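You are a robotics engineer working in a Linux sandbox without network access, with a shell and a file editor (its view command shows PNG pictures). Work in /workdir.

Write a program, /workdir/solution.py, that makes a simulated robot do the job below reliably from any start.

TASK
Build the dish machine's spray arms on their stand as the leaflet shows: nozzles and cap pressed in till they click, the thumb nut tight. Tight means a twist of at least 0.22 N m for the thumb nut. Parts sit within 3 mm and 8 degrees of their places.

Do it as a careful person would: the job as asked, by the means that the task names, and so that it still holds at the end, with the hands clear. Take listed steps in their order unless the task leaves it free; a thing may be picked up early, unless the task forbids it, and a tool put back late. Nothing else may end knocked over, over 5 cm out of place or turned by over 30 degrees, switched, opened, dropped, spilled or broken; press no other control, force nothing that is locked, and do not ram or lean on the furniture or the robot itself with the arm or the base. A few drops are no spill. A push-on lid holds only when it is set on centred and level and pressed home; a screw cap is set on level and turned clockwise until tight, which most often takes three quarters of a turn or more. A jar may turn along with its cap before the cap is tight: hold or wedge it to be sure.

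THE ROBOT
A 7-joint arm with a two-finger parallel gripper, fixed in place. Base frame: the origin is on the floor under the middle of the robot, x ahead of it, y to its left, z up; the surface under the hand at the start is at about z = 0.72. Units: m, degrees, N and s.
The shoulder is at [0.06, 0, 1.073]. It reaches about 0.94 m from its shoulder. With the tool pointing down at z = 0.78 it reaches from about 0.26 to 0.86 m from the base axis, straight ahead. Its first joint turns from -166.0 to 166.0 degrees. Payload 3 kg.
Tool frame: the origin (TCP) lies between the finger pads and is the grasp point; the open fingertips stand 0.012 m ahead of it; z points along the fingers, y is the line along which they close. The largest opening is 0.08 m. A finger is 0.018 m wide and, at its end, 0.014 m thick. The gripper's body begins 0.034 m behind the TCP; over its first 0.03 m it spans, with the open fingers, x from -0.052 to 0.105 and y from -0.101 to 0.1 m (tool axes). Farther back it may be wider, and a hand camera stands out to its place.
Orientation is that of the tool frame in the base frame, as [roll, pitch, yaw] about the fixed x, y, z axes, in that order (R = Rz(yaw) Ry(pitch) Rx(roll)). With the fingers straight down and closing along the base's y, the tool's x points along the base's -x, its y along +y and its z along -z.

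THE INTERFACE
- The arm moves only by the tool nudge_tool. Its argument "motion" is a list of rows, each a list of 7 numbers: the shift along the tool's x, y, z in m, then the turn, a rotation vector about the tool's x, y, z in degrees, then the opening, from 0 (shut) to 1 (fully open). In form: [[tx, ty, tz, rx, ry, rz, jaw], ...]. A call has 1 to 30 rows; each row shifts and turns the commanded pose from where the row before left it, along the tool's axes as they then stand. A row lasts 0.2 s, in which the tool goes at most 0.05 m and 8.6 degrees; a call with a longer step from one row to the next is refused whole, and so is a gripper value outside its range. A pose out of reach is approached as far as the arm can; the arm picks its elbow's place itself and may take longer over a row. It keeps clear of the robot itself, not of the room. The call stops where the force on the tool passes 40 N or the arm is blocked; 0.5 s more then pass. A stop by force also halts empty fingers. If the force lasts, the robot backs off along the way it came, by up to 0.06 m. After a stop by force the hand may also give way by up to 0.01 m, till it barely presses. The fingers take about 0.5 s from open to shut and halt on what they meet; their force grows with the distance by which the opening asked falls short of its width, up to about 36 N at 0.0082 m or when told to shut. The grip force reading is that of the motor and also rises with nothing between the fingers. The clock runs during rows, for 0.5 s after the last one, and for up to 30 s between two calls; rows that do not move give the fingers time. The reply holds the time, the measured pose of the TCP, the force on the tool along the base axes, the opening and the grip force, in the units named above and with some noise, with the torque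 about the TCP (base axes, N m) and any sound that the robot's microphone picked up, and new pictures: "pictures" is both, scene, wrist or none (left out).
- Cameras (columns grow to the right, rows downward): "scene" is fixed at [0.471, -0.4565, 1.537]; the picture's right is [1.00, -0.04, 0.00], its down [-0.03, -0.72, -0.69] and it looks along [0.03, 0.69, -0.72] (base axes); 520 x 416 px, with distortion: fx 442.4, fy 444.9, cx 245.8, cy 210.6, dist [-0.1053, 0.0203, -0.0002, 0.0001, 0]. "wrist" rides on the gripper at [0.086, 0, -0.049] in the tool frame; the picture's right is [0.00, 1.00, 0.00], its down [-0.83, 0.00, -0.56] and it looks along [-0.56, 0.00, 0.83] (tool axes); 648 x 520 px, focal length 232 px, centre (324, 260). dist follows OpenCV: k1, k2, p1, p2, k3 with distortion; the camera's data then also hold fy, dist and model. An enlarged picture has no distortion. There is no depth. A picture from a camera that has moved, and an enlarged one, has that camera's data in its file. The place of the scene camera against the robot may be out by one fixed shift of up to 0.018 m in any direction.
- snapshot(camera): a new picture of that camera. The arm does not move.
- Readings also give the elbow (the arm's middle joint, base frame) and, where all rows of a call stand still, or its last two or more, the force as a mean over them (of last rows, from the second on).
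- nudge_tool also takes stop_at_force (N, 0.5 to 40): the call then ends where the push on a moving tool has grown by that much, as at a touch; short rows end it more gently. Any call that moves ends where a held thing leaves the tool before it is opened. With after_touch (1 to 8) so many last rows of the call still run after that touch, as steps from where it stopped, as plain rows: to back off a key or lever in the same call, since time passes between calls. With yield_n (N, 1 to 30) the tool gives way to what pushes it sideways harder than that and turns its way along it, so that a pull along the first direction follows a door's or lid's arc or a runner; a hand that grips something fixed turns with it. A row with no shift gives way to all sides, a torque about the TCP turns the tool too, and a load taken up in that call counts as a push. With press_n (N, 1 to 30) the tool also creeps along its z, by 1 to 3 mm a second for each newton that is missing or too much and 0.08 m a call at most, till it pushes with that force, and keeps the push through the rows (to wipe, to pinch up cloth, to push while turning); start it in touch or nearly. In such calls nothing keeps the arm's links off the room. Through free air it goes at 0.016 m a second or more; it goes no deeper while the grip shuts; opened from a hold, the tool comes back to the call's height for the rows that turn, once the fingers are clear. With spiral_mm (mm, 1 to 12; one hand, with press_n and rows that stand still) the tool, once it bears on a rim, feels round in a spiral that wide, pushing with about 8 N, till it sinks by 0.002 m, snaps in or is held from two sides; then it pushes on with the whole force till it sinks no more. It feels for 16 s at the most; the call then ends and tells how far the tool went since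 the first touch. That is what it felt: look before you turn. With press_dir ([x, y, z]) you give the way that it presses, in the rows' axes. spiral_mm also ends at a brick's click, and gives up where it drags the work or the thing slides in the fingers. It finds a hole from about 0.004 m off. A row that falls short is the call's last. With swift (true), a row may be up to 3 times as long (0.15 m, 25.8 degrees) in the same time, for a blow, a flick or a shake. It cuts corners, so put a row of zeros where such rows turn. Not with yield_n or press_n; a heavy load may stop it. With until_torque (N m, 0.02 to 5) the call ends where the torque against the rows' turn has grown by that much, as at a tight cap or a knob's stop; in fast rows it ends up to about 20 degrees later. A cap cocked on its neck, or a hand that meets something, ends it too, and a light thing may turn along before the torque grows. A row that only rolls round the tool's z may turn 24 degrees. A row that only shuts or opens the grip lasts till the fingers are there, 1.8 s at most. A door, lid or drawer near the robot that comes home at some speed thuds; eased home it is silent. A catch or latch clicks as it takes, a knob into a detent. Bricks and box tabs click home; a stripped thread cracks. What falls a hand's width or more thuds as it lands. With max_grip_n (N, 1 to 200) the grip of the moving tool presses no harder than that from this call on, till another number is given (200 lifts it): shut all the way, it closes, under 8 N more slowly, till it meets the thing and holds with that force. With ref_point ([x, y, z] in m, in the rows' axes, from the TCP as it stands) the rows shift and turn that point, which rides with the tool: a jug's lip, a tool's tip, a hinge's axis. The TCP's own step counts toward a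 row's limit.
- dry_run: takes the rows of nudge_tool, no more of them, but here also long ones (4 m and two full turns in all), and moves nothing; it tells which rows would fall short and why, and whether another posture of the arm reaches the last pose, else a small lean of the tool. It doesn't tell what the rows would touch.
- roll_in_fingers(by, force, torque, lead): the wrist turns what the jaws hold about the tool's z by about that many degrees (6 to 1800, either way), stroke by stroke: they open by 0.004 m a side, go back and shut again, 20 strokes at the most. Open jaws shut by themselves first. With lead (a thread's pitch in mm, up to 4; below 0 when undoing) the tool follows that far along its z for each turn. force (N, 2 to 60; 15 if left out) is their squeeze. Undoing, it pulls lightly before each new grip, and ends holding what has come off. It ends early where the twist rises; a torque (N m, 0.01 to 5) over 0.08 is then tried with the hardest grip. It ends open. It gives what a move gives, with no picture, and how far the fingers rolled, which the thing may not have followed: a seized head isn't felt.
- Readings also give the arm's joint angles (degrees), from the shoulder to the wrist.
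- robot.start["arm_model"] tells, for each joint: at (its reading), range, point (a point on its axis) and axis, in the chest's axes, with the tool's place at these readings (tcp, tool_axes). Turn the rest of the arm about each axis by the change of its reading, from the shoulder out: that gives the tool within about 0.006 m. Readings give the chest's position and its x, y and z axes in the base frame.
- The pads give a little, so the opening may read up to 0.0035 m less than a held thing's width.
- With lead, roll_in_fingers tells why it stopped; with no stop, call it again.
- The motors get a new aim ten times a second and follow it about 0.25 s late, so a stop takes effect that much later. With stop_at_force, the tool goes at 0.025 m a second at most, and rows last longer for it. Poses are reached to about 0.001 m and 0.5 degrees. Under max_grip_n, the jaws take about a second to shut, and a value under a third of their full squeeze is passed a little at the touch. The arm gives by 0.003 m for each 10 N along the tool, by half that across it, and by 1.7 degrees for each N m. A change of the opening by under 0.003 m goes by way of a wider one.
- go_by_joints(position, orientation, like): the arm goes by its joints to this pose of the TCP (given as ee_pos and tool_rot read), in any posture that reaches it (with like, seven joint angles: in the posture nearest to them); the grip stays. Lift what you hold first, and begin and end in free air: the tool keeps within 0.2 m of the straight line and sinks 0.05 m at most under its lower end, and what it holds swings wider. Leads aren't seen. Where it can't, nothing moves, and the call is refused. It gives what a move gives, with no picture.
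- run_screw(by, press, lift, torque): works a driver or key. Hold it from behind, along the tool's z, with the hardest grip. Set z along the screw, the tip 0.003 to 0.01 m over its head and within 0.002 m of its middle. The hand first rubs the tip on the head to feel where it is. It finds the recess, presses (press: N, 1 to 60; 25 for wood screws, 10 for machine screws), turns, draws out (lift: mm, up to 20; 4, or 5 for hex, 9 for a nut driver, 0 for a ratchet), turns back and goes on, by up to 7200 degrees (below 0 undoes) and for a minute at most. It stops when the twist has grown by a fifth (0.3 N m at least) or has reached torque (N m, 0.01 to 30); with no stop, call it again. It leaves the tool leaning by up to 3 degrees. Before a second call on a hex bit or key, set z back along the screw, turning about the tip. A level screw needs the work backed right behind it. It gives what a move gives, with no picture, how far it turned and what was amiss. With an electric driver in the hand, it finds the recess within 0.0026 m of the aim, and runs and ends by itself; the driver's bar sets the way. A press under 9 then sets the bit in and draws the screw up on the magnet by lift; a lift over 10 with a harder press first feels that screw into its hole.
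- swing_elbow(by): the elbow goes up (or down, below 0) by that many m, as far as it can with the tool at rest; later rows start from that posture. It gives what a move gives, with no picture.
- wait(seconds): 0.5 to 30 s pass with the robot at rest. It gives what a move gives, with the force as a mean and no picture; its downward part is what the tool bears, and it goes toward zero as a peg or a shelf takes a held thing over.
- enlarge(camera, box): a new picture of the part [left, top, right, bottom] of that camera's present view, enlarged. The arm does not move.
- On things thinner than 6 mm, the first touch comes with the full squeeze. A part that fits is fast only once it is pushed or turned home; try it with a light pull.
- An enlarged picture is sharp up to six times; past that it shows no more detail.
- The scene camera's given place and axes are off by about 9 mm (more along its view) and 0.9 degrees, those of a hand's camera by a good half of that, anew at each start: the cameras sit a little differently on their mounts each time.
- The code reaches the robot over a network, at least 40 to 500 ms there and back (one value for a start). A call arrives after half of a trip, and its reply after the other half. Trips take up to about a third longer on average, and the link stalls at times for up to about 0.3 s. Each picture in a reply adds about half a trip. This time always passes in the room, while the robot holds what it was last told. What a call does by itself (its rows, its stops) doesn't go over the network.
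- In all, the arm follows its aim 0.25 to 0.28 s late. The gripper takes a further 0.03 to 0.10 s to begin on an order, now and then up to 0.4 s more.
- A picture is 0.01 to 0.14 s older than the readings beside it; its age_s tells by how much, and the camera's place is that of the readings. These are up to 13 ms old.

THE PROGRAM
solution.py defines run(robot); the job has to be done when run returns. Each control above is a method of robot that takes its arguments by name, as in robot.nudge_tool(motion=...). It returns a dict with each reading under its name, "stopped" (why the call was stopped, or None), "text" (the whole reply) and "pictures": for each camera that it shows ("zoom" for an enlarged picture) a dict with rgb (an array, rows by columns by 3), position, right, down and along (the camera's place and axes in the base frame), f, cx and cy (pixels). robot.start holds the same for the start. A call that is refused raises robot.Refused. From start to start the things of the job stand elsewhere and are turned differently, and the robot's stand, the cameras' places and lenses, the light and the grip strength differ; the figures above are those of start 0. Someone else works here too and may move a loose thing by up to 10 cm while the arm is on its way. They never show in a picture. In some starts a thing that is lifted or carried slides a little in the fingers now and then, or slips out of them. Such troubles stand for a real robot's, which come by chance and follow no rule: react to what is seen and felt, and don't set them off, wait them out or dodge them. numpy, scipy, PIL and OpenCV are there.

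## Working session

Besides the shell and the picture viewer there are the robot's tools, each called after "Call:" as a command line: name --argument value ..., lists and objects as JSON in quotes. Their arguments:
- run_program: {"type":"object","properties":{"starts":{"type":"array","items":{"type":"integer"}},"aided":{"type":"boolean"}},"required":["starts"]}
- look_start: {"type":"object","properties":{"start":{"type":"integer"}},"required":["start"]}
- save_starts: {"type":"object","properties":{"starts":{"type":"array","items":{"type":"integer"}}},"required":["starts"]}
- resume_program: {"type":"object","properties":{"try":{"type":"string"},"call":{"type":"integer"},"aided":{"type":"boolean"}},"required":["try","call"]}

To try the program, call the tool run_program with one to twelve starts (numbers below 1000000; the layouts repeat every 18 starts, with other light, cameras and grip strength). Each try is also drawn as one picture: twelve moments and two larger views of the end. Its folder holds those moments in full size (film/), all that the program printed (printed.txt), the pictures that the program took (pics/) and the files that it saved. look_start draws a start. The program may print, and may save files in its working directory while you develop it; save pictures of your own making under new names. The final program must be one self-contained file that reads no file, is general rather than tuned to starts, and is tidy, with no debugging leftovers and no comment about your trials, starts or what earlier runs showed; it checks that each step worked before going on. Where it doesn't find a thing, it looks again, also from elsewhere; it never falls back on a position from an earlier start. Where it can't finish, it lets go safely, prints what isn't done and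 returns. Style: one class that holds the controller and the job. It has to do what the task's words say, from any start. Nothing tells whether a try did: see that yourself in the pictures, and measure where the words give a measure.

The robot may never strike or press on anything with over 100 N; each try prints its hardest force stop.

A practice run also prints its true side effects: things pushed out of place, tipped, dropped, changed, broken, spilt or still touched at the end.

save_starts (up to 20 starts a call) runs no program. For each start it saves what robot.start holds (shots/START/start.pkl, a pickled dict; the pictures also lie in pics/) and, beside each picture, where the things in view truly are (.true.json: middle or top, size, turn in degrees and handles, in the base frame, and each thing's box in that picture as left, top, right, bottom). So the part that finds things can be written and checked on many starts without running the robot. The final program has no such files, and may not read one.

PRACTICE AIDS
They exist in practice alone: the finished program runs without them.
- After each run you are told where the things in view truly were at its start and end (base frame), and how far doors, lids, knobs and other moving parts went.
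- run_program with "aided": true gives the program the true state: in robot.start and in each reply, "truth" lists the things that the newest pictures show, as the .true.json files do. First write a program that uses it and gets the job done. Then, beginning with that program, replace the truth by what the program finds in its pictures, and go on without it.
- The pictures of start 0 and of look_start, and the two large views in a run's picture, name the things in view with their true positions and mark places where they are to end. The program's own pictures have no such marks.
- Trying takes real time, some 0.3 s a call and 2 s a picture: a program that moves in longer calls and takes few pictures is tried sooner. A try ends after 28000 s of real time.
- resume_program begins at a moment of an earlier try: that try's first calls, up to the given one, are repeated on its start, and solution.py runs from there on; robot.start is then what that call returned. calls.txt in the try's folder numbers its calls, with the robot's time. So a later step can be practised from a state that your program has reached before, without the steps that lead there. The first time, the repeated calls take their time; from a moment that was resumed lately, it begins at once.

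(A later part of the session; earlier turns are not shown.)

View /workdir/tmp/m.png

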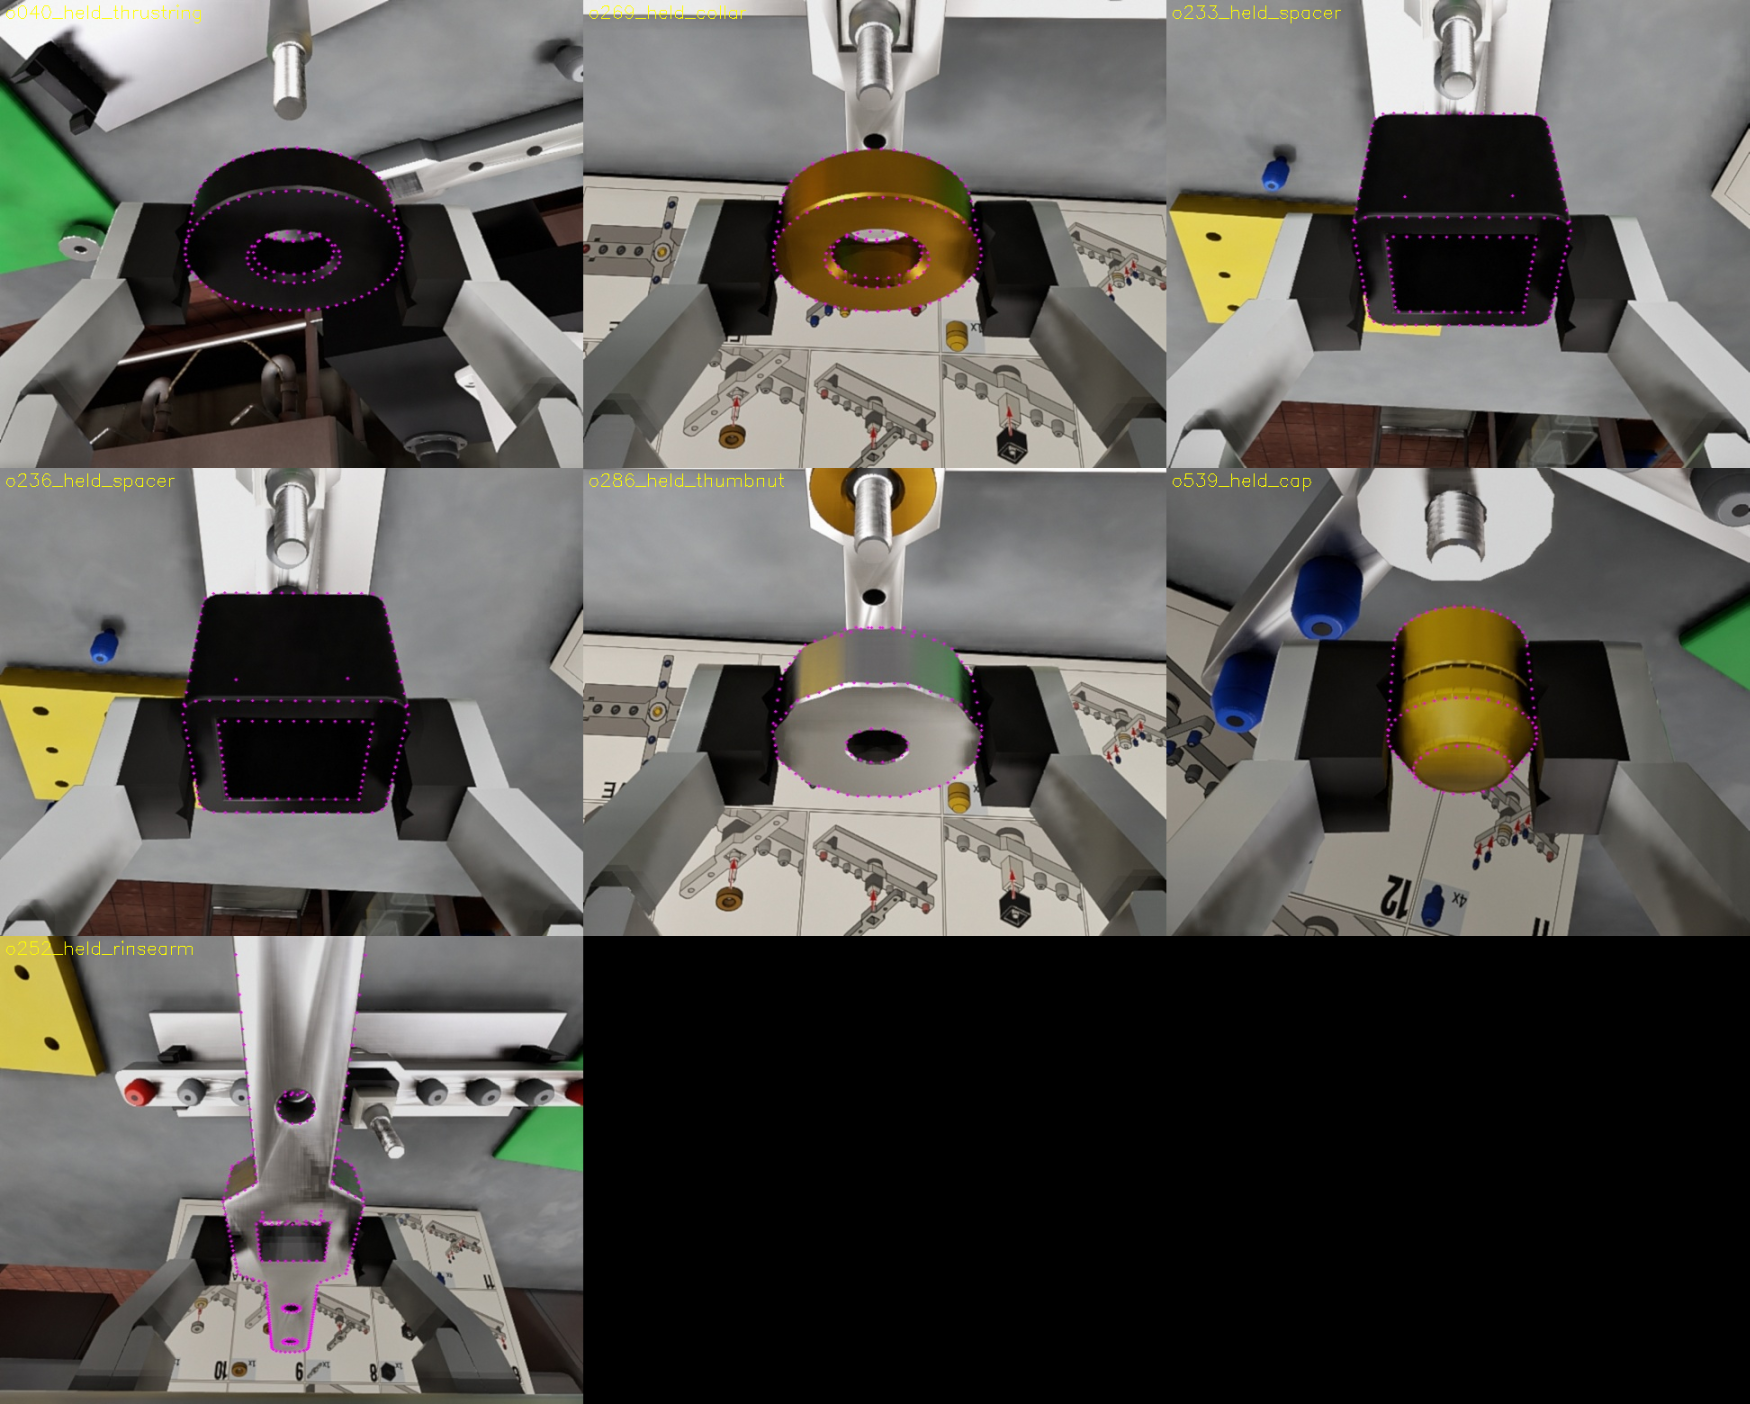

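```bash
cd /workdir && wc -l src/* dev/*.py && cat src/00_head.py src/01_shapes.py src/02_hand.py src/03_steps.py
```

```text
   158 src/00_head.py
    75 src/01_shapes.py
    19 src/02_hand.py
    56 src/03_steps.py
   221 src/10_motion.py
   243 src/20_vision.py
   335 src/30_find.py
   118 src/40_plan.py
   258 src/50_job.py
    99 dev/base.py
     4 dev/build.py
    33 dev/cal.py
    21 dev/data8.py
    36 dev/eng.py
    16 dev/hand.py
    10 dev/m1.py
    27 dev/m2.py
    28 dev/m3.py
    13 dev/m4.py
    50 dev/m5.py
    13 dev/mont.py
    80 dev/rec.py
    15 dev/t1.py
    15 dev/t10.py
    19 dev/t11.py
    19 dev/t12.py
    18 dev/t13.py
    14 dev/t14.py
    12 dev/t2.py
     7 dev/t3.py
    12 dev/t4.py
    15 dev/t5.py
    25 dev/t6.py
    15 dev/t7.py
    17 dev/t8.py
    16 dev/t9.py
    10 dev/x1.py
     2 dev/x2.py
     6 dev/x3.py
    14 dev/x4.py
    18 dev/x5.py
  2182 total
"""Builds the dish machine's spray arm set on its stand, in the leaflet's order.

Lengths are in mm and angles in degrees; poses are 4 x 4 matrices in the base frame.
A thing's own frame has its origin in the middle of its underside and z upward.
"""
from collections import Counter
from functools import partial
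from itertools import islice
from types import SimpleNamespace as Record

import cv2
import numpy as np
from numpy.linalg import inv, norm
from scipy.optimize import least_squares
from scipy.spatial.transform import Rotation


def shift(x=0.0, y=0.0, z=0.0):
    pose = np.eye(4)
    pose[:3, 3] = x, y, z
    return pose


def turn(axis, angle):
    i, j = {"x": (1, 2), "y": (2, 0), "z": (0, 1)}[axis]
    pose = np.eye(4)
    pose[i, i] = pose[j, j] = np.cos(np.radians(angle))
    pose[j, i] = np.sin(np.radians(angle))
    pose[i, j] = -pose[j, i]
    return pose


def pointing(yaw=0.0, tilt=0.0):
    """The tool's axes when it points down; a positive tilt raises the hand camera."""
    return turn("z", yaw) @ turn("x", 180) @ turn("y", tilt)


def heading(vector):
    return np.degrees(np.arctan2(vector[..., 1], vector[..., 0]))


def to_pose(vector):
    """Pose from a shift and a rotation vector."""
    pose = shift(*vector[:3])
    pose[:3, :3] = Rotation.from_rotvec(vector[3:], degrees=True).as_matrix()
    return pose


def to_vector(pose):
    return np.r_[pose[:3, 3], Rotation.from_matrix(pose[:3, :3]).as_rotvec(degrees=True)]


def apply(pose, points):
    return np.asarray(points) @ pose[:3, :3].T + pose[:3, 3]


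def unit(vectors):
    return vectors / (norm(vectors, axis=-1, keepdims=True) + 1e-9)


def angle(a, b):
    return np.degrees(np.arccos(np.clip(unit(a) @ unit(b), -1, 1)))


def grid(*axes):
    return np.stack(np.meshgrid(*axes, indexing="ij"), -1).reshape(-1, len(axes)).astype(float)


def circle(radius, sides=48):
    a = np.arange(sides) * 2 * np.pi / sides
    return radius * np.c_[np.cos(a), np.sin(a)]


def rectangle(x, y, radius=0):
    corners = np.array([(1, 1), (-1, 1), (-1, -1), (1, -1)]) * (x - radius, y - radius)
    if not radius:
        return corners.astype(float)
    a = np.radians(np.arange(4)[:, None] * 90 + np.linspace(0, 90, 7))
    return (corners[:, None] + radius * np.stack([np.cos(a), np.sin(a)], -1)).reshape(-1, 2)


def solid(outline, levels, at=np.eye(4), hollow=False):
    """A convex outline swept along z; a level is z, or (z, growth of the outline there)."""
    z, growth = np.array([v if isinstance(v, tuple) else (v, 0) for v in levels], float).T
    outline = np.array(outline, float)
    normals = unit(np.roll(outline, -1, 0) - outline)[:, ::-1] * (1, -1)
    return Record(outline=outline, normals=normals, offsets=(normals * outline).sum(1), z=z,
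                  growth=growth, at=at, back=inv(at), hollow=hollow)


def solid_distance(s, points):
    """Signed distance of points from one solid; a hollow is open at both ends."""
    p = apply(s.back, points)
    if len(s.outline) >= 48:
        side = np.hypot(p[:, 0], p[:, 1]) - s.outline[0, 0]
    else:
        side = (s.normals @ p[:, :2].T - s.offsets[:, None]).max(0)
    side -= np.interp(p[:, 2], s.z, s.growth)
    end = np.maximum(s.z[0] - p[:, 2], p[:, 2] - s.z[-1]) - s.hollow
    return np.where((side > 0) & (end > 0), np.hypot(side, end), np.maximum(side, end))


def distance(solids, points):
    """Signed distance of points from a union of solids less its hollows."""
    d = np.min([solid_distance(s, points) for s in solids if not s.hollow], 0)
    inside = d < 0
    if inside.any():
        for s in solids:
            if s.hollow:
                d[inside] = np.maximum(d[inside], -solid_distance(s, points[inside]))
    return d


def solid_edges(s, spacing):
    """Samples of a solid's edges: point, tangent and the normals of the two faces that meet."""
    count, before = len(s.outline), np.roll(s.normals, 1, 0)
    mitre = (s.normals + before) / (1 + (s.normals * before).sum(1))[:, None]
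    loops = [np.c_[s.outline + g * mitre, np.full(count, z)] for z, g in zip(s.z, s.growth)]
    walls = [unit(np.c_[s.normals * dz, np.full(count, -dg)]) * (-1 if s.hollow else 1)
             for dz, dg in zip(np.diff(s.z), np.diff(s.growth))]
    lid = np.tile([0.0, 0.0, 1.0], (count, 1))
    faces, rows = [-lid, *walls, lid], []
    for k, loop in enumerate(loops):
        sides = np.roll(loop, -1, 0) - loop
        ends = np.cumsum(norm(sides, axis=1))
        n = max(14, int(ends[-1] / spacing))
        along = (np.arange(n) + 0.5) * ends[-1] / n
        i = np.searchsorted(ends, along)
        points = loop[i] + sides[i] - unit(sides[i]) * (ends[i] - along)[:, None]
        rows.append(np.stack([points, unit(sides[i]), faces[k][i], faces[k + 1][i]], 1))
    for k, wall in enumerate([] if s.hollow else walls):
        rise = loops[k + 1] - loops[k]
        n = int(round(norm(rise[0]) / spacing))
        rows += [np.stack([loops[k] + rise * (j + 0.5) / n, unit(rise), wall, np.roll(wall, 1, 0)], 1)
                 for j in range(n)]
    rows = np.concatenate(rows) @ s.at[:3, :3].T
    rows[:, 0] += s.at[:3, 3]
    return rows


def shape(solids, spacing, colour="plain", period=0):
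    """A thing's model; period is the turn about z after which it looks the same (0: round)."""
    kept = []
    for s in solids:
        rows = solid_edges(s, spacing)
        others = [o for o in solids if o is not s and not o.hollow]
        if others and not s.hollow:
            rows = rows[distance(others, rows[:, 0] - 0.2 * (rows[:, 2] + rows[:, 3])) > 0]
        kept.append(rows)
    points, tangents, left, right = np.concatenate(kept).transpose(1, 0, 2)
    low, high = points.min(0), points.max(0)
    cloud = np.random.default_rng(0).uniform(low, high, (3000, 3))
    return Record(solids=solids, points=points, tangents=tangents, left=left, right=right,
                  sharp=(left * right).sum(1) < 0.78, low=low, high=high, middle=(low + high) / 2,
                  size=norm(high - low), body=cloud[distance(solids, cloud) < 0][:150],
                  colour=colour, period=period, outlines={})


def nozzle(stem, body, top, colour):
    return shape([solid(circle(stem), [(0, -1.2), 1.5, 9]),
                  solid(circle(body), [9, 19.4, (24, top - body)]),
                  solid(circle(2.4), [23.9, 24], hollow=True)], 1.3, colour)


def spray_arm(length, width, height, holes, bore):
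    boss = [(30, width), (22, 22), (-22, 22), (-30, width),
            (-30, -width), (-22, -22), (22, -22), (30, -width)]
    return shape([solid(rectangle(length, width, 8), [0, height]), solid(boss, [0, height]),
                  solid(rectangle(12.4, 12.4), [0, height], hollow=True)]
                 + [solid(circle(bore), [0, height], shift(x), True) for x in holes], 3, period=180)


def washer(radius, colour):
    bore = solid(circle(8.3), [(0, 1.2), 1.2, 8.8, (10, 1.2)], hollow=True)
    return shape([solid(circle(radius), [0, 10]), bore], 2.2, colour)


def cradle(x):
    horn = [(16.2, 35), (24, 35), (24, 45.5), (20, 45.5), (16.2, 40)]
    return [solid(rectangle(6, 24), [15, 35], shift(x))] + [
        solid(horn, [-6, 6], shift(x) @ turn("z", a) @ turn("x", 90)) for a in (90, -90)]


TABLE = 720.0
HIGH = TABLE + 320
UP = np.array([0.0, 0.0, 1.0])
REACHES = (2.4, 1.6, 1.1, 0.7, 0.5, 0.35)
WIDE_REACHES = (6, 4, 3, 2, 1.4, 1, 0.7)
LOOSE = (4, 4, 0.7, 6, 6, 12)
LEVEL = (4, 4, 0.005, 0.005, 0.005, 3)
SEEN = 0.3
HOVER = 50
GIVE = np.array([0.15, 0.15, 0.4])
PITCH = 1.5
NUT_HOME = 104
WASH_HOLES = (-52, 52, -91, 91, -130, 130)
CORNER_HOLES = (-169, 169)
RINSE_HOLES = (-55, 55, -100, 100)
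RACK_HOLES = grid([-78, -26, 26, 78], [-52, 0, 52], [16])
SHAPES = {
    "robot": shape([solid(rectangle(165, 180), [-40, 0], shift(-60, 45)),
                    solid(circle(85), [0, 140, (250, 45), (410, 45)])], 30),
    "rack": shape([solid(rectangle(105, 80), [0, 16])]
                  + [solid(circle(5.4), [0, 16], shift(x, y), True) for x, y, _ in RACK_HOLES],
                  6, "yellow", 180),
    "mat": shape([solid(rectangle(144.5, 110), [0, 8])], 6, "green", 180),
    "leaflet": shape([solid(rectangle(210, 1), [0, 297], shift(0, 0, 5) @ turn("x", -30))], 8, period=360),
    "stand": shape([solid(rectangle(170, 50), [4, 15]), solid(circle(8), [15, 100.5, (104.5, -2.2)]),
                    solid(circle(4.9), [104.5, 128.5, (131, -0.9)]), *cradle(-150), *cradle(150)],
                   3, period=180),
    "spindle tip": shape([solid(circle(4.9), [108, 128.5, (131, -0.9)])], 1),
    "thrust ring": washer(22, "plain"),
    "hub": shape([solid(circle(23), [0, 10]), solid(rectangle(12, 12), [10, 66, (69, -1.65)]),
                  solid(circle(8.3), [0, 69], hollow=True)], 2.2, period=90),
    "wash arm": spray_arm(188, 15, 20, WASH_HOLES + CORNER_HOLES, 5.05),
    "wash nozzle": nozzle(4.85, 9.45, 6.35, "plain"),
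    "corner nozzle": nozzle(4.85, 9.45, 6.35, "red"),
    "spacer": shape([solid(rectangle(17.9, 17.9, 3.4), [0, 24]),
                     solid(rectangle(12.5, 12.5), [0, 24], hollow=True)], 2.2, period=90),
    "rinse arm": spray_arm(118, 11, 16, RINSE_HOLES, 4.3),
    "collar": washer(18.9, "yellow"),
    "thumb nut": shape([solid(circle(17.9, 12), [5.4, 16], turn("z", 15)), solid(circle(11), [0, 5.4]),
                        solid(circle(5.25), [0, 16], hollow=True)], 2, period=30),
    "rinse nozzle": nozzle(3.87, 7.95, 4.65, "blue"),
    "cap": shape([solid(circle(9.5), [0, 13, (17, -3.4)]), solid(circle(5.1), [0, 8], hollow=True)],
                 1.3, "yellow"),
}
NOZZLES = ("wash nozzle", "corner nozzle", "rinse nozzle")
REVERSIBLE = ("thrust ring", "spacer", "collar")
SMALL_PARTS = Counter({"thrust ring": 1, "hub": 1, "spacer": 1, "collar": 1, "thumb nut": 1, "cap": 1,
                       "wash nozzle": 6, "corner nozzle": 2, "rinse nozzle": 4})


def block(x, y, z, spacing):
    """Points on the faces of a box that spans the given ranges."""
    points = grid(*(np.linspace(a, b, 2 * int(np.ceil((b - a) / spacing / 2)) + 1) for a, b in (x, y, z)))
    return points[((points == points.min(0)) | (points == points.max(0))).any(1)]


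# The hand in the tool frame; a finger's y counts outward from its pad.
PAD_MIDDLE = 3.5
FINGERTIP = 12.0
CAMERA = np.array([86.0, 0.0, -49.0])
FINGER = np.concatenate([grid(np.linspace(-x, x, 5), np.linspace(0, y, 4), [z]) for x, y, z in (
    (9, 14, FINGERTIP), (9, 14, 4), (9, 15, -5), (10, 20, -14), (10.5, 26, -23), (10.5, 26, -33))])
PALM = np.concatenate([block((-18, 18), (-101, 101), (-60, -34), 10),
                       block((-29, 29), (-101, 101), (-110, -60), 18),
                       block((-52, -28), (-18, 18), (-82, -43), 10),
                       block((30, 80), (-6, 6), (-96, -70), 13),
                       apply(shift(*CAMERA) @ turn("y", -34), block((-17, 14), (-14, 14), (-27, 1), 9))])


def grip(width, at, depth, cost):
    """A hold: the tool's pose in a part's frame, with the fingertips a depth beyond the pose at."""
    return Record(width=width, cost=cost, pose=at @ shift(0, 0, depth - FINGERTIP))


def top_grips(width, lowest, places=(0,)):
    """Holds from above that reach down to a height of the part."""
    holds = []
    for x, rise, tilt in grid(places, [0, 2], range(-30, 31, 10)):
        height = lowest + rise + abs(turn("y", tilt)[2, :3]) @ (9, 0, 4)
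        holds.append(grip(width, shift(x, 0, height) @ pointing(0, tilt), 4, abs(x) / 10 + 2 * rise + abs(tilt) / 4))
    return holds


def side_grips(width, waist, length):
    """Holds for a part that has fallen over: from all round on its waist, and by its two ends."""
    holds = [grip(width, shift(0, 0, waist) @ pointing(0, side * tilt), depth, 20 - depth + tilt / 10)
             for depth, tilt, side in grid([5, 2.5, 0.5], [40, 45, 50, 65, 90, 115, 135, 155], [-1, 1])]
    return holds + [grip(length, shift(0, 0, length / 2) @ turn("y", 90) @ turn("z", a), 5, 32)
                    for a in (90, -90) if length < 60]


def step(kind, base, seat, drop, pressed=False):
    """A part goes on a base at a seat; it may be let go a drop above it, or has to be pressed in."""
    return Record(kind=kind, base=base, seat=seat, drop=drop, pressed=pressed,
                  depth=SHAPES[base].high[2] - seat[2, 3])


GRIPS = {
    "thrust ring": top_grips(44, 1.5),
    "hub": top_grips(24, 54) + side_grips(24, 52, 69),
    "wash arm": top_grips(30, 4, (-41, 41)),
    "wash nozzle": top_grips(18.9, 10.5) + side_grips(18.9, 14, 24),
    "corner nozzle": top_grips(18.9, 10.5) + side_grips(18.9, 14, 24),
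    "spacer": top_grips(35.8, 11) + side_grips(35.8, 15, 24),
    "rinse arm": top_grips(44, 8) + top_grips(22, 4, (-41, 41)),
    "collar": top_grips(37.8, 1.5),
    "thumb nut": top_grips(35.4, 4) + side_grips(35.4, 11, 16),
    "rinse nozzle": top_grips(15.9, 10.5) + side_grips(15.9, 14, 24),
    "cap": top_grips(19, 3) + side_grips(19, 7, 17),
}
LEAFLET = [
    step("thrust ring", "stand", shift(0, 0, 15), 78),
    step("hub", "stand", shift(0, 0, 25), 35),
    step("wash arm", "stand", shift(0, 0, 35), 4),
    *[step("wash nozzle", "wash arm", shift(x, 0, 11), 5, True) for x in WASH_HOLES],
    *[step("corner nozzle", "wash arm", shift(x, 0, 11), 5, True) for x in CORNER_HOLES],
    step("spacer", "stand", shift(0, 0, 55), 32),
    step("rinse arm", "stand", shift(0, 0, 79) @ turn("z", 90), 5),
    step("collar", "stand", shift(0, 0, 95), 3),
    step("thumb nut", "stand", shift(0, 0, 113), 5),
    *[step("rinse nozzle", "rinse arm", shift(x, 0, 7), 5, True) for x in RINSE_HOLES],
    step("cap", "stand", shift(0, 0, 122.5), 3, True),
]
```

```bash
cd /workdir && cat src/10_motion.py src/20_vision.py
```

```text
class SprayArmBuilder:
    """Finds the parts, plans the hand's ways among them and fits them one by one."""

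    def __init__(self, robot):
        self.robot = robot
        self.clicked = False
        self.note(robot.start)
        self.aim, self.opening = self.tool, min(self.width, 80)
        self.camera_fix = np.eye(4)
        self.held = self.in_hand = None
        chest = shift(*np.multiply(robot.start["chest position"], 1000))
        model = robot.start["arm_model"]
        tool = chest @ shift(*np.multiply(model["tcp"], 1000))
        tool[:3, :3] = Rotation.from_matrix(np.transpose(model["tool_axes"])).as_matrix()
        points, axes = apply(chest, np.multiply(model["point"], 1000)), unit(np.array(model["axis"]))
        twists = np.zeros((7, 4, 4))
        twists[:, :3, :3] = np.cross(np.eye(3), axes[:, None])
        twists[:, :3, 3] = np.cross(points, axes)
        low, high = np.transpose(model["range"])
        self.arm = Record(at=np.array(model["at"]), low=low, high=high, points=points, axes=axes,
                          twists=twists, tool=tool)
        self.lens = self.view(robot.start["pictures"]["wrist"])
        self.mount = inv(self.tool) @ self.lens.pose
        self.things = []
        self.add("robot", shift(*points[0]) @ shift(0, 0, -333))

    def add(self, kind, pose, score=1.0):
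        self.things.append(Record(kind=kind, model=SHAPES[kind], pose=pose, score=score, fitted=False))
        return self.things[-1]

    def thing(self, kind):
        return next((t for t in self.things if t.kind == kind), None)

    # ---- Moving ----

    def note(self, reply):
        """Keeps a reply's readings; returns why the call was stopped, if it was."""
        self.tool = shift(*np.multiply(reply["ee_pos"], 1000))
        self.tool[:3, :3] = Rotation.from_euler("xyz", reply["tool_rot"], degrees=True).as_matrix()
        self.joints = np.array(reply["joint angles"])
        self.width = reply["width"] * 1000
        self.force = np.array(reply["ft_force"])
        self.twist = reply["wrist_torque"][2]
        self.clicked |= any(sound in str(reply.get("heard")) for sound in ("snap", "click"))
        return reply["stopped"]

    def send(self, rows, **options):
        """Runs rows of a shift, a turn and an opening; returns why they were stopped, if they were."""
        for first in range(0, len(rows), 30):
            batch = np.array(rows[first:first + 30], float)
            motion = (batch / (1000, 1000, 1000, 1, 1, 1, 80)).tolist()
            stopped = self.note(self.robot.nudge_tool(motion=motion, **options))
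            for row in batch:
                self.aim = self.aim @ to_pose(row[:6])
            if stopped:
                self.aim = self.tool
                return stopped
            unloaded = shift(*-self.force * GIVE) @ self.tool
            if "press_n" in options or norm(to_vector(inv(unloaded) @ self.aim)) > 4:
                self.aim = unloaded
        return None

    def move(self, *steps, pace=45.0, rest=0, **options):
        """Goes straight through poses; a number among the steps is a new opening of the fingers."""
        rows, at = [], self.aim
        for step in steps:
            if np.isscalar(step):
                self.opening = step
                rows.append([0] * 6 + [step])
                continue
            way = to_vector(inv(at) @ step)
            count = int(max(norm(way[:3]) / pace, norm(way[3:]) / 8)) + 1
            for k in range(count):
                along = way[:3] @ to_pose(way * k / count)[:3, :3]
                rows.append([*along / count, *way[3:] / count, self.opening])
            at = step
        return self.send(rows + [[0] * 6 + [self.opening]] * rest, **options)

    def roll(self, by, pace, pitch=0.0, **options):
        """Turns the tool about its z and follows a thread's pitch."""
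        count = int(abs(by) / pace) + 1
        return self.send([[0, 0, pitch * by / 360 / count, 0, 0, by / count, self.opening]] * count, **options)

    def chain(self, joints):
        """The tool's poses and the joints' points and axes for rows of joint angles."""
        pose, points, axes = np.tile(np.eye(4), (len(joints), 1, 1)), [], []
        turns = np.radians(joints - self.arm.at).T[:, :, None, None]
        for twist, point, axis, a in zip(self.arm.twists, self.arm.points, self.arm.axes, turns):
            points.append(pose[:, :3, :3] @ point + pose[:, :3, 3])
            axes.append(pose[:, :3, :3] @ axis)
            pose = pose @ (np.eye(4) + np.sin(a) * twist + (1 - np.cos(a)) * (twist @ twist))
        return pose @ self.arm.tool, np.stack(points, 1), np.stack(axes, 1)

    def postures(self, goals):
        """The easiest joint angles for tool poses and their strain (inf: out of reach)."""
        goals = np.repeat(goals, 3, 0)
        seeds = np.tile([[0.0, 20, 0, 120, 0, 45, 0], [0, 20, 0, 140, 80, 30, -80], [0, 20, 0, 140, -80, 30, 80]],
                        (len(goals) // 3, 1))
        seeds[:, 0] = heading(goals[:, :3, 3] - 200 * goals[:, :3, 2] - self.arm.points[0])
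        seeds[:, 6] = (seeds[:, 6] + seeds[:, 0] - heading(goals[:, :3, 1]) + 315) % 360 - 225
        joints, strain = self.solve(goals, seeds)
        best = (strain.reshape(-1, 3) + (0, 0.3, 0.3)).argmin(1) + np.arange(0, len(goals), 3)
        return joints[best], strain[best]

    def solve(self, goals, seeds):
        """Joint angles for tool poses, found from seeds and kept off their limits, and their strain."""
        goals = np.asarray(goals)
        joints = np.broadcast_to(seeds, (len(goals), 7))
        easy = self.arm.low + (20, 15, 20, 44, 20, 25, 15), self.arm.high - (20, 15, 20, 10, 20, 60, 15)
        liking = np.array([0, 0, 4, 0, 1, 0, 0]) * 2e-4
        for pull in np.r_[np.full(14, 10.0), 3, 1, 0.3, 0, 0, 0]:
            poses, points, axes = self.chain(joints)
            spin = Rotation.from_matrix(goals[:, :3, :3] @ poses[:, :3, :3].transpose(0, 2, 1)).as_rotvec()
            error = np.c_[(goals - poses)[:, :3, 3] / 300, spin]
            slopes = np.dstack([np.cross(axes, poses[:, None, :3, 3] - points) / 300, axes])
            excess = joints - np.clip(joints, *easy)
            stiffness = pull * (liking + 2e-3 * (excess != 0) + 5e-4) + 3e-4
            spring = pull * np.radians(liking * joints + 2e-3 * excess)
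            step = np.degrees(np.linalg.solve(slopes @ slopes.transpose(0, 2, 1) + stiffness[:, None] * np.eye(7),
                                              slopes @ error[..., None] - spring[..., None])[..., 0])
            step /= np.maximum(1, abs(step).max(1, keepdims=True) / 20)
            joints = np.clip(joints + step, self.arm.low + 2, self.arm.high - 2)
        strain = ((excess / 7) ** 2).sum(1) + (liking * joints ** 2).sum(1)
        return joints, np.where(norm(error, axis=1) < 0.002, strain, np.inf)

    def seconds(self, start, end):
        """About how long the arm takes between postures."""
        return (abs(end - start) * (1, 1, 0.5, 1, 1, 1, 0.8)).max(-1) / 30

    def gaps(self, points, enough, radii=0.0, ignore=()):
        """How far balls are from the table and the things on it, as far as that is under enough."""
        radii = np.broadcast_to(radii, len(points))
        bottoms = points[:, 2] - radii
        gaps = np.minimum(enough, bottoms - TABLE)
        for thing in self.things:
            if any(thing is other for other in ignore):
                continue
            model = thing.model
            top = apply(thing.pose, model.middle)[2] + abs(thing.pose[2, :3]) @ (model.high - model.middle)
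            low = np.flatnonzero(bottoms < top + enough)
            local = (points[low] - thing.pose[:3, 3]) @ thing.pose[:3, :3]
            size = radii[low] + (8 if thing.kind == "leaflet" else 0)
            near = np.maximum(model.low - local, local - model.high).max(1) - size < enough
            if near.any():
                gaps[low[near]] = np.minimum(gaps[low[near]], distance(model.solids, local[near]) - size[near])
        return gaps

    def clearance(self, joints, opening, enough, part=None, shifts=((0, 0, 0),)):
        """The least gap between the room and the arm in these postures, shifted in these ways.

        A part that is named does not count; otherwise what the hand holds counts as the arm's.
        """
        poses, points, axes = self.chain(np.atleast_2d(joints))
        finger = FINGER + (0, opening / 2, 0)
        load = [apply(self.in_hand, self.held.model.points[::3])] if self.held and not part else []
        hand = np.concatenate([PALM, finger, finger * (1, -1, 1), *load, grid([0], [0], [-150, -190, -230])])
        links = [points[:, 4] - back * axes[:, 4] + side * axes[:, 5] for back, side in
                 [*grid([0, 60, 120], [-55, 0, 55]), *grid([180, 240, 300, 360], [0])]]
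        balls = np.concatenate([hand @ poses[:, :3, :3].transpose(0, 2, 1) + poses[:, None, :3, 3],
                                np.stack(links, 1)], 1)
        balls = np.concatenate([balls + offset for offset in shifts])
        radii = np.zeros(balls.shape[:2])
        radii[:, :len(PALM)], radii[:, len(hand) - 3:] = 2, 60
        return self.gaps(balls.reshape(-1, 3), enough, radii.ravel(), (part, self.held)).min()

    def stations(self, pose, joints, rises):
        """Poses over a pose, drawn toward the middle of the arm's reach as far as need be."""
        outward = (pose[:3, 3] - self.arm.points[0]) * (1, 1, 0)
        aside = unit(outward) * np.sign(480 - norm(outward))
        slants = np.array([0, 0.3, 0.6, 1.0])
        poses = [shift(*aside * slant * max(rise - 30, 0) + (0, 0, rise)) @ pose
                 for rise, slant in grid(rises, slants)]
        postures, strain = self.solve(poses, joints)
        best = (strain.reshape(-1, 4) + 2 * slants).argmin(1) + 4 * np.arange(len(rises))
        return [Record(pose=poses[k], joints=postures[k], rise=rise)
                for k, rise in zip(best, rises) if np.isfinite(strain[k])]

    def routes(self, goal, joints):
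        """Clear ways to a pose, the lowest first, each as the stations that it passes."""
        rises = [0, 25, 50, 80, 110, 150, 200, 260, 330]
        opening = self.width if self.held else self.opening

        def gap(postures):
            return self.clearance(postures, opening, 20)

        starts, ends = ([s for s in self.stations(*end, rises) if gap(s.joints) >= 19]
                        for end in ((self.tool, self.joints), (goal, joints)))
        pairs = [(a, b) for a in starts for b in ends]
        for a, b in sorted(pairs, key=lambda pair: sum(s.rise + 40 * (s.rise > 0) for s in pair)):
            count = int(abs(a.joints - b.joints)[:6].max() / 3 + abs(a.joints - b.joints)[6] / 12) + 3
            way = np.linspace(a.joints, b.joints, count)
            if gap(way[1::4]) >= 17 and gap(way) >= 17:
                yield a, b

    def swing(self, pose, joints, splits=2):
        """Goes by the joints to a pose, in halves where the robot refuses the whole way."""
        try:
            stopped = self.note(self.robot.go_by_joints(
                position=(pose[:3, 3] / 1000).tolist(), like=joints.tolist(),
                orientation=Rotation.from_matrix(pose[:3, :3]).as_euler("xyz", degrees=True).tolist()))
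            self.aim = self.tool if stopped else pose
            return stopped
        except self.robot.Refused as refusal:
            if not splits:
                return str(refusal)
        half = (self.joints + joints) / 2
        return (self.swing(self.chain(half[None])[0][0], half, splits - 1)
                or self.swing(pose, joints, splits - 1))

    def travel(self, goal, joints):
        """Rises, crosses and sinks to a pose in free air and rests there; tells whether it got there."""
        way = to_vector(inv(self.tool) @ goal)
        if norm(way[:3]) > 15 or norm(way[3:]) > 12:
            start, end = next(self.routes(goal, joints), (None, None))
            if not start:
                return False
            lift = [shift(0, 0, 30) @ self.tool] * (start.rise > 30) + [start.pose]
            if (start.rise and self.move(*lift)) or self.swing(end.pose, end.joints):
                return False
        return not self.move(goal, rest=2) and norm((self.tool - goal)[:3, 3]) < 4

    # ---- Pictures and model fitting ----

    @staticmethod
    def view(picture):
        """A picture with its camera's pose, its edge tensor and its colour classes."""
        given = shift(*np.asarray(picture["position"]) * 1000)
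        axes = np.array([picture["right"], picture["down"], picture["along"]]).T
        given[:3, :3] = Rotation.from_matrix(axes).as_matrix()
        rgb = np.ascontiguousarray(picture["rgb"], np.uint8)
        f, centre = picture["f"], np.array([picture["cx"], picture["cy"]]) - 0.5
        if "dist" in picture:
            lens = np.array([[f, 0, centre[0]], [0, picture["fy"], centre[1]], [0, 0, 1]])
            plain = np.array([[f, 0, centre[0]], [0, f, centre[1]], [0, 0, 1]])
            rgb = cv2.undistort(rgb, lens, np.array(picture["dist"], float), None, plain)
        level = cv2.GaussianBlur(np.log(rgb.astype(np.float32) + 40), (0, 0), 0.8)
        gx, gy = (cv2.Scharr(level, cv2.CV_32F, *d, scale=1 / 32) for d in ((1, 0), (0, 1)))
        tensor = np.dstack([(a * b) @ np.full(3, 1 / 3, np.float32)
                            for a, b in ((gx, gx), (gx, gy), (gy, gy))])
        hue, saturation, value = cv2.split(cv2.cvtColor(rgb, cv2.COLOR_RGB2HSV))
        vivid = (saturation > 90) & (value > 45)
        colours = {"red": vivid & ((hue < 8) | (hue > 168)) & (saturation > 120),
                   "yellow": vivid & (hue >= 11) & (hue < 38),
                   "green": vivid & (hue >= 45) & (hue < 88),
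                   "blue": vivid & (hue >= 98) & (hue < 130) & (saturation > 150)}
        colours["plain"] = ~np.any([*colours.values(), (saturation > 55) & (value > 45) & (hue < 15)], 0)
        return Record(rgb=rgb, f=f, centre=centre, given=given, tensor=tensor, colours=colours, maps={},
                      pose=given, size=np.array(rgb.shape[1::-1]), free=np.ones(rgb.shape[:2], bool))

    def picture(self, point=None, radius=None):
        """A picture of the hand camera, enlarged to a radius around a point if these are given."""
        if radius is None:
            view = self.view(self.robot.snapshot(camera="wrist")["pictures"]["wrist"])
        else:
            self.lens.pose = self.tool @ self.mount @ self.camera_fix
            pixel, depth = self.project(self.lens, point)
            size = self.lens.size
            half = size * np.clip(self.lens.f * radius / depth / size[1], 1 / 12, 0.48)
            pixel = np.clip(pixel, half, size - half)
            box = np.r_[pixel - half, pixel + half].round(1).tolist()
            view = self.view(self.robot.enlarge(camera="wrist", box=box)["pictures"]["zoom"])
        view.given[:3, 3] = (self.tool @ self.mount)[:3, 3]
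        view.pose = view.given @ self.camera_fix
        free = np.ones(view.free.shape, np.uint8)
        finger = (FINGER + (0, self.width / 2, 0)) * (1.1, 1, 1.1)
        for part in (finger, finger * (1, -1, 1), block((-18, 18), (-101, 101), (-60, -33), 200)):
            pixels = self.project(view, apply(self.tool, part))[0]
            cv2.fillConvexPoly(free, cv2.convexHull(np.int32(np.clip(pixels, -2e4, 2e4))), 0)
        view.free = free > 0
        return view

    def look(self, point, radius, away, side=None, floor=0):
        """Takes the camera to a distance from a point, if wished on one side (a heading) of it."""
        stances = grid(np.arange(0, 360, 15), [-30, -15, 0, 15, 30])
        sight = shift(*turn("y", -20)[:3, 2] * -away - CAMERA)
        poses = np.array([shift(*point) @ pointing(*stance) @ sight for stance in stances])
        poses[:, 2, 3] = np.maximum(poses[:, 2, 3], floor)
        joints, cost = self.postures(poses)
        cost += self.seconds(self.joints, joints) + (stances[:, 1] / 15) ** 2
        if side is not None:
            cost += abs((stances[:, 0] - side + 180) % 360 - 180) / 8
        free = (k for k in np.argsort(cost) if cost[k] < np.inf and self.clearance(joints[k], 80, 25) >= 25)
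        any(self.travel(poses[k], joints[k]) for k in islice(free, 3))
        return self.picture(point, radius)

    def hidden(self, points, eye, part):
        """Which of the points lie behind other things than a part, as seen from an eye."""
        steps = np.arange(2, min(norm(eye - points[0]), 250), 3)
        probes = points[:, None] + unit(eye - points)[:, None] * steps[:, None]
        return (self.gaps(probes.reshape(-1, 3), 1, ignore=(part,)).reshape(len(points), -1) < 0.1).any(1)

    def unhidden(self, view, thing, model):
        """A view less the spots where other things hide the edges of this one's model."""
        points, pixels, _, depths = self.edges(model, thing.pose, view)
        free, seen = np.uint8(view.free), np.flatnonzero(self.lookup(view.free, pixels))
        for k in seen[self.hidden(points[seen], view.pose[:3, 3], thing)] if len(seen) else ():
            cv2.circle(free, tuple(map(int, pixels[k])), int(1 + 1.8 * view.f / depths[k]), 0, -1)
        return Record(**{**vars(view), "free": free > 0})

    @staticmethod
    def project(view, points):
        """Pixels and depths of points."""
        local = (points - view.pose[:3, 3]) @ view.pose[:3, :3]
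        depth = np.maximum(local[..., 2:], 1)
        return view.centre + view.f * local[..., :2] / depth, depth[..., 0]

    @staticmethod
    def ground(view, pixels, height):
        """The points at a height that pixels show."""
        rays = np.insert((pixels - view.centre) / view.f, 2, 1, -1) @ view.pose[:3, :3].T
        return view.pose[:3, 3] + rays * (height - view.pose[2, 3]) / np.minimum(rays[..., 2:], -0.05)

    def sharpest(self, views, point, count):
        """The views that show a point in the finest detail, each from a place of its own."""
        def detail(view):
            pixels, depth = self.project(view, point + grid([-10, 10], [-10, 10], [0]))
            return view.f / depth[0] * self.lookup(view.free, pixels).mean() ** 2

        kept = []
        for view in sorted(filter(detail, views), key=detail, reverse=True):
            if all(norm(view.pose[:3, 3] - other.pose[:3, 3]) > 10 for other in kept):
                kept.append(view)
        return kept[:2] + [view for view in kept[2:count] if detail(view) > 0.5 * detail(kept[0])]

    def coverage(self, model, pose, views):
        """The share of a model that lies within at least one of the views."""
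        points = apply(pose, model.points)
        return np.any([self.lookup(view.free, self.project(view, points)[0]) for view in views], 0).mean()

    @staticmethod
    def lookup(image, pixels):
        """An image's values at pixels, zero outside it."""
        u, v = np.moveaxis(np.rint(pixels).astype(int), -1, 0)
        inside = (u > 1) & (v > 1) & (u < image.shape[1] - 2) & (v < image.shape[0] - 2)
        return image[v * inside, u * inside] * inside

    @staticmethod
    def strength(tensor, nx, ny):
        """How surely an edge with this normal is there, from 0 to 1."""
        xx, xy, yy = np.moveaxis(tensor, -1, 0)
        across = np.maximum(xx * nx * nx + 2 * xy * nx * ny + yy * ny * ny, 0)
        excess = np.maximum(np.sqrt(across) - 1.5 * np.sqrt(np.maximum(xx + yy - across, 0)) - 0.002, 0)
        return excess / (excess + 0.012)

    @staticmethod
    def visible(model, eye, fineness):
        """Which of a model's edge samples show from a point in its frame."""
        away = eye - model.middle
        key = (*np.rint(unit(away) * fineness).astype(int), int(fineness * model.size / norm(away) / 2))
        if key not in model.outlines:
            rays = unit(eye - model.points)
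            left, right = (model.left * rays).sum(1) > 0, (model.right * rays).sum(1) > 0
            index = np.flatnonzero((left ^ right) | (model.sharp & left & right))
            starts = model.points[index] + 0.15 * (model.left[index] + model.right[index])
            steps = np.geomspace(0.8, 0.6 * model.size, 14)
            probes = starts[:, None] + rays[index, None] * steps[:, None]
            gaps = distance(model.solids, probes.reshape(-1, 3)).reshape(len(index), -1)
            model.outlines[key] = index[gaps.min(1) > -0.1]
        return model.outlines[key]

    def edges(self, model, pose, view, most=600):
        """A model's visible edge samples: points, their pixels, normals in the picture, depths."""
        eye = view.pose[:3, 3] - pose[:3, 3]
        spin = heading(eye @ pose[:3, :3])
        pose = pose @ turn("z", spin - spin % model.period if model.period else spin)
        index = self.visible(model, eye @ pose[:3, :3], 40 if most > 100 else 8)
        if len(index) > most:
            index = index[np.linspace(0, len(index) - 1, most).astype(int)]
        points = apply(pose, model.points[index])
        pixels, depth = self.project(view, points)
        ahead = self.project(view, points + 0.1 * model.tangents[index] @ pose[:3, :3].T)[0]
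        return points, pixels, unit(ahead - pixels)[:, ::-1] * (1, -1), depth

    def match(self, model, pose, view, reach):
        """For each edge sample in sight, the best edge of the picture within reach (mm) of it."""
        points, pixels, normals, depth = self.edges(model, pose, view)
        seen = self.lookup(view.free, pixels)
        if seen.sum() < 8:
            return None
        points, pixels, normals, depth = points[seen], pixels[seen], normals[seen], depth[seen]
        scale = view.f / depth
        span = np.maximum(reach * scale, 1.3)
        half = int(min(span.max(), 60)) + 2
        steps = np.arange(-half, half + 1)
        spots = (pixels[:, None] + normals[:, None] * steps[:, None]).astype(np.float32)
        tensor = cv2.remap(view.tensor, spots, None, cv2.INTER_LINEAR)
        s = self.strength(tensor, normals[:, :1], normals[:, 1:])
        before, here, after = s[:, :-2], s[:, 1:-1], s[:, 2:]
        offset = steps[1:-1] + np.clip((after - before) / (4 * here - 2 * (before + after) + 1e-6), -0.5, 0.5)
        worth = here * (here >= before) * (here > after) * np.exp(-(offset / span[:, None]) ** 2)
        best = np.arange(len(points)), worth.argmax(1)
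        slope = np.c_[normals, -(normals * (pixels - view.centre)).sum(1) / view.f] @ view.pose[:3, :3].T
        return Record(points=points, slope=slope, gap=offset[best] / scale, worth=worth[best],
                      scale=scale, span=span / scale)

    def fit(self, model, pose, views, reaches=REACHES, prior=None):
        """Moves a model onto the pictures' edges; returns its score and pose.

        prior is (pose, axes, spreads): how far, in these axes, it may shift and turn from that pose.
        """
        home, axes, spreads = prior or (pose, np.eye(3), (6, 6, 6, 20, 20, 20))
        spring = np.kron(np.eye(2), axes.T) / np.array(spreads, float)[:, None]
        for reach in reaches:
            found = [m for m in (self.match(model, pose, view, reach) for view in views) if m]
            if not found:
                return 0.0, pose
            points, slope, gap, worth, scale, span = (
                np.concatenate([vars(m)[name] for m in found]) for name in vars(found[0]))
            middle = apply(pose, model.middle)
            rows = np.c_[slope, np.radians(np.cross(points - middle, slope))]
            drift = np.r_[middle - apply(home, model.middle), to_vector(pose @ inv(home))[3:]]
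            step = np.zeros(6)
            for _ in range(4):
                weight = worth / (1 + ((gap - rows @ step) / (0.4 * span)) ** 2) / (0.1 + 2 / scale ** 2)
                step = np.linalg.solve(rows.T * weight @ rows + spring.T @ spring,
                                       rows.T * weight @ gap - spring.T @ spring @ drift)
            pose = shift(*middle) @ to_pose(step) @ shift(*-middle) @ pose
        return self.score(model, pose, views), pose

    def score(self, model, pose, views):
        """How well the pictures bear a model out at a pose, by edges and colour, from 0 to 1."""
        total = count = 0
        for view in views:
            found = self.match(model, pose, view, 0.5)
            if found:
                pixels = self.project(view, apply(pose, model.body))[0]
                seen = self.lookup(view.free, pixels)
                share = self.lookup(view.colours[model.colour], pixels)[seen].mean() if seen.any() else 1
                total += found.worth.sum() * min(1, share / (0.6 if model.colour == "plain" else 0.25))
                count += len(found.worth)
        return total / max(count, 40)

    def edge_maps(self, view, radius):
        """For eight directions, the strongest edge within radius pixels of each pixel."""
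        if 0 not in view.maps:
            view.maps[0] = np.array([self.strength(view.tensor, *np.float32((np.cos(a), np.sin(a)))) * 255
                                     for a in np.arange(8) * np.pi / 8]).astype(np.uint8)
        if radius not in view.maps:
            disc = cv2.getStructuringElement(cv2.MORPH_ELLIPSE, (2 * radius + 1,) * 2)
            view.maps[radius] = np.array([cv2.GaussianBlur(cv2.dilate(m, disc), (0, 0), radius / 2)
                                          for m in view.maps[0]])
        return view.maps[radius]

    def scan(self, model, pose, offsets, views, tolerance):
        """The edge score of a model at a pose shifted by each of the offsets."""
        total, count = np.zeros(len(offsets)), np.zeros(len(offsets))
        middle = offsets.mean(0)
        pose, offsets = shift(*middle) @ pose, offsets - middle
        for view in views:
            points, _, normals, depth = self.edges(model, pose, view, 64)
            maps = self.edge_maps(view, int(np.ceil(1.5 ** np.rint(
                np.log(tolerance * view.f / max(depth.mean(), 60)) / np.log(1.5)) - 0.6)))
            way = np.rint(np.arctan2(normals[:, 1], normals[:, 0]) * 8 / np.pi).astype(int) % 8
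            a = np.float32((points - view.pose[:3, 3]) @ view.pose[:3, :3]).T[:, None, :]
            b = np.float32(offsets @ view.pose[:3, :3]).T[:, :, None]
            zoom = np.float32(view.f) / np.maximum(a[2] + b[2], 1)
            u, v = (((a[i] + b[i]) * zoom + np.float32(view.centre[i] + 0.5)).astype(np.int32) for i in (0, 1))
            inside = (u >= 0) & (v >= 0) & (u < view.size[0]) & (v < view.size[1])
            flat = (v * int(view.size[0]) + u) * inside
            inside &= view.free.ravel()[flat]
            total += (maps.ravel()[flat + way * view.free.size] * inside).sum(1)
            count += inside.sum(1)
        return total / 255 / np.maximum(count, 55)
```

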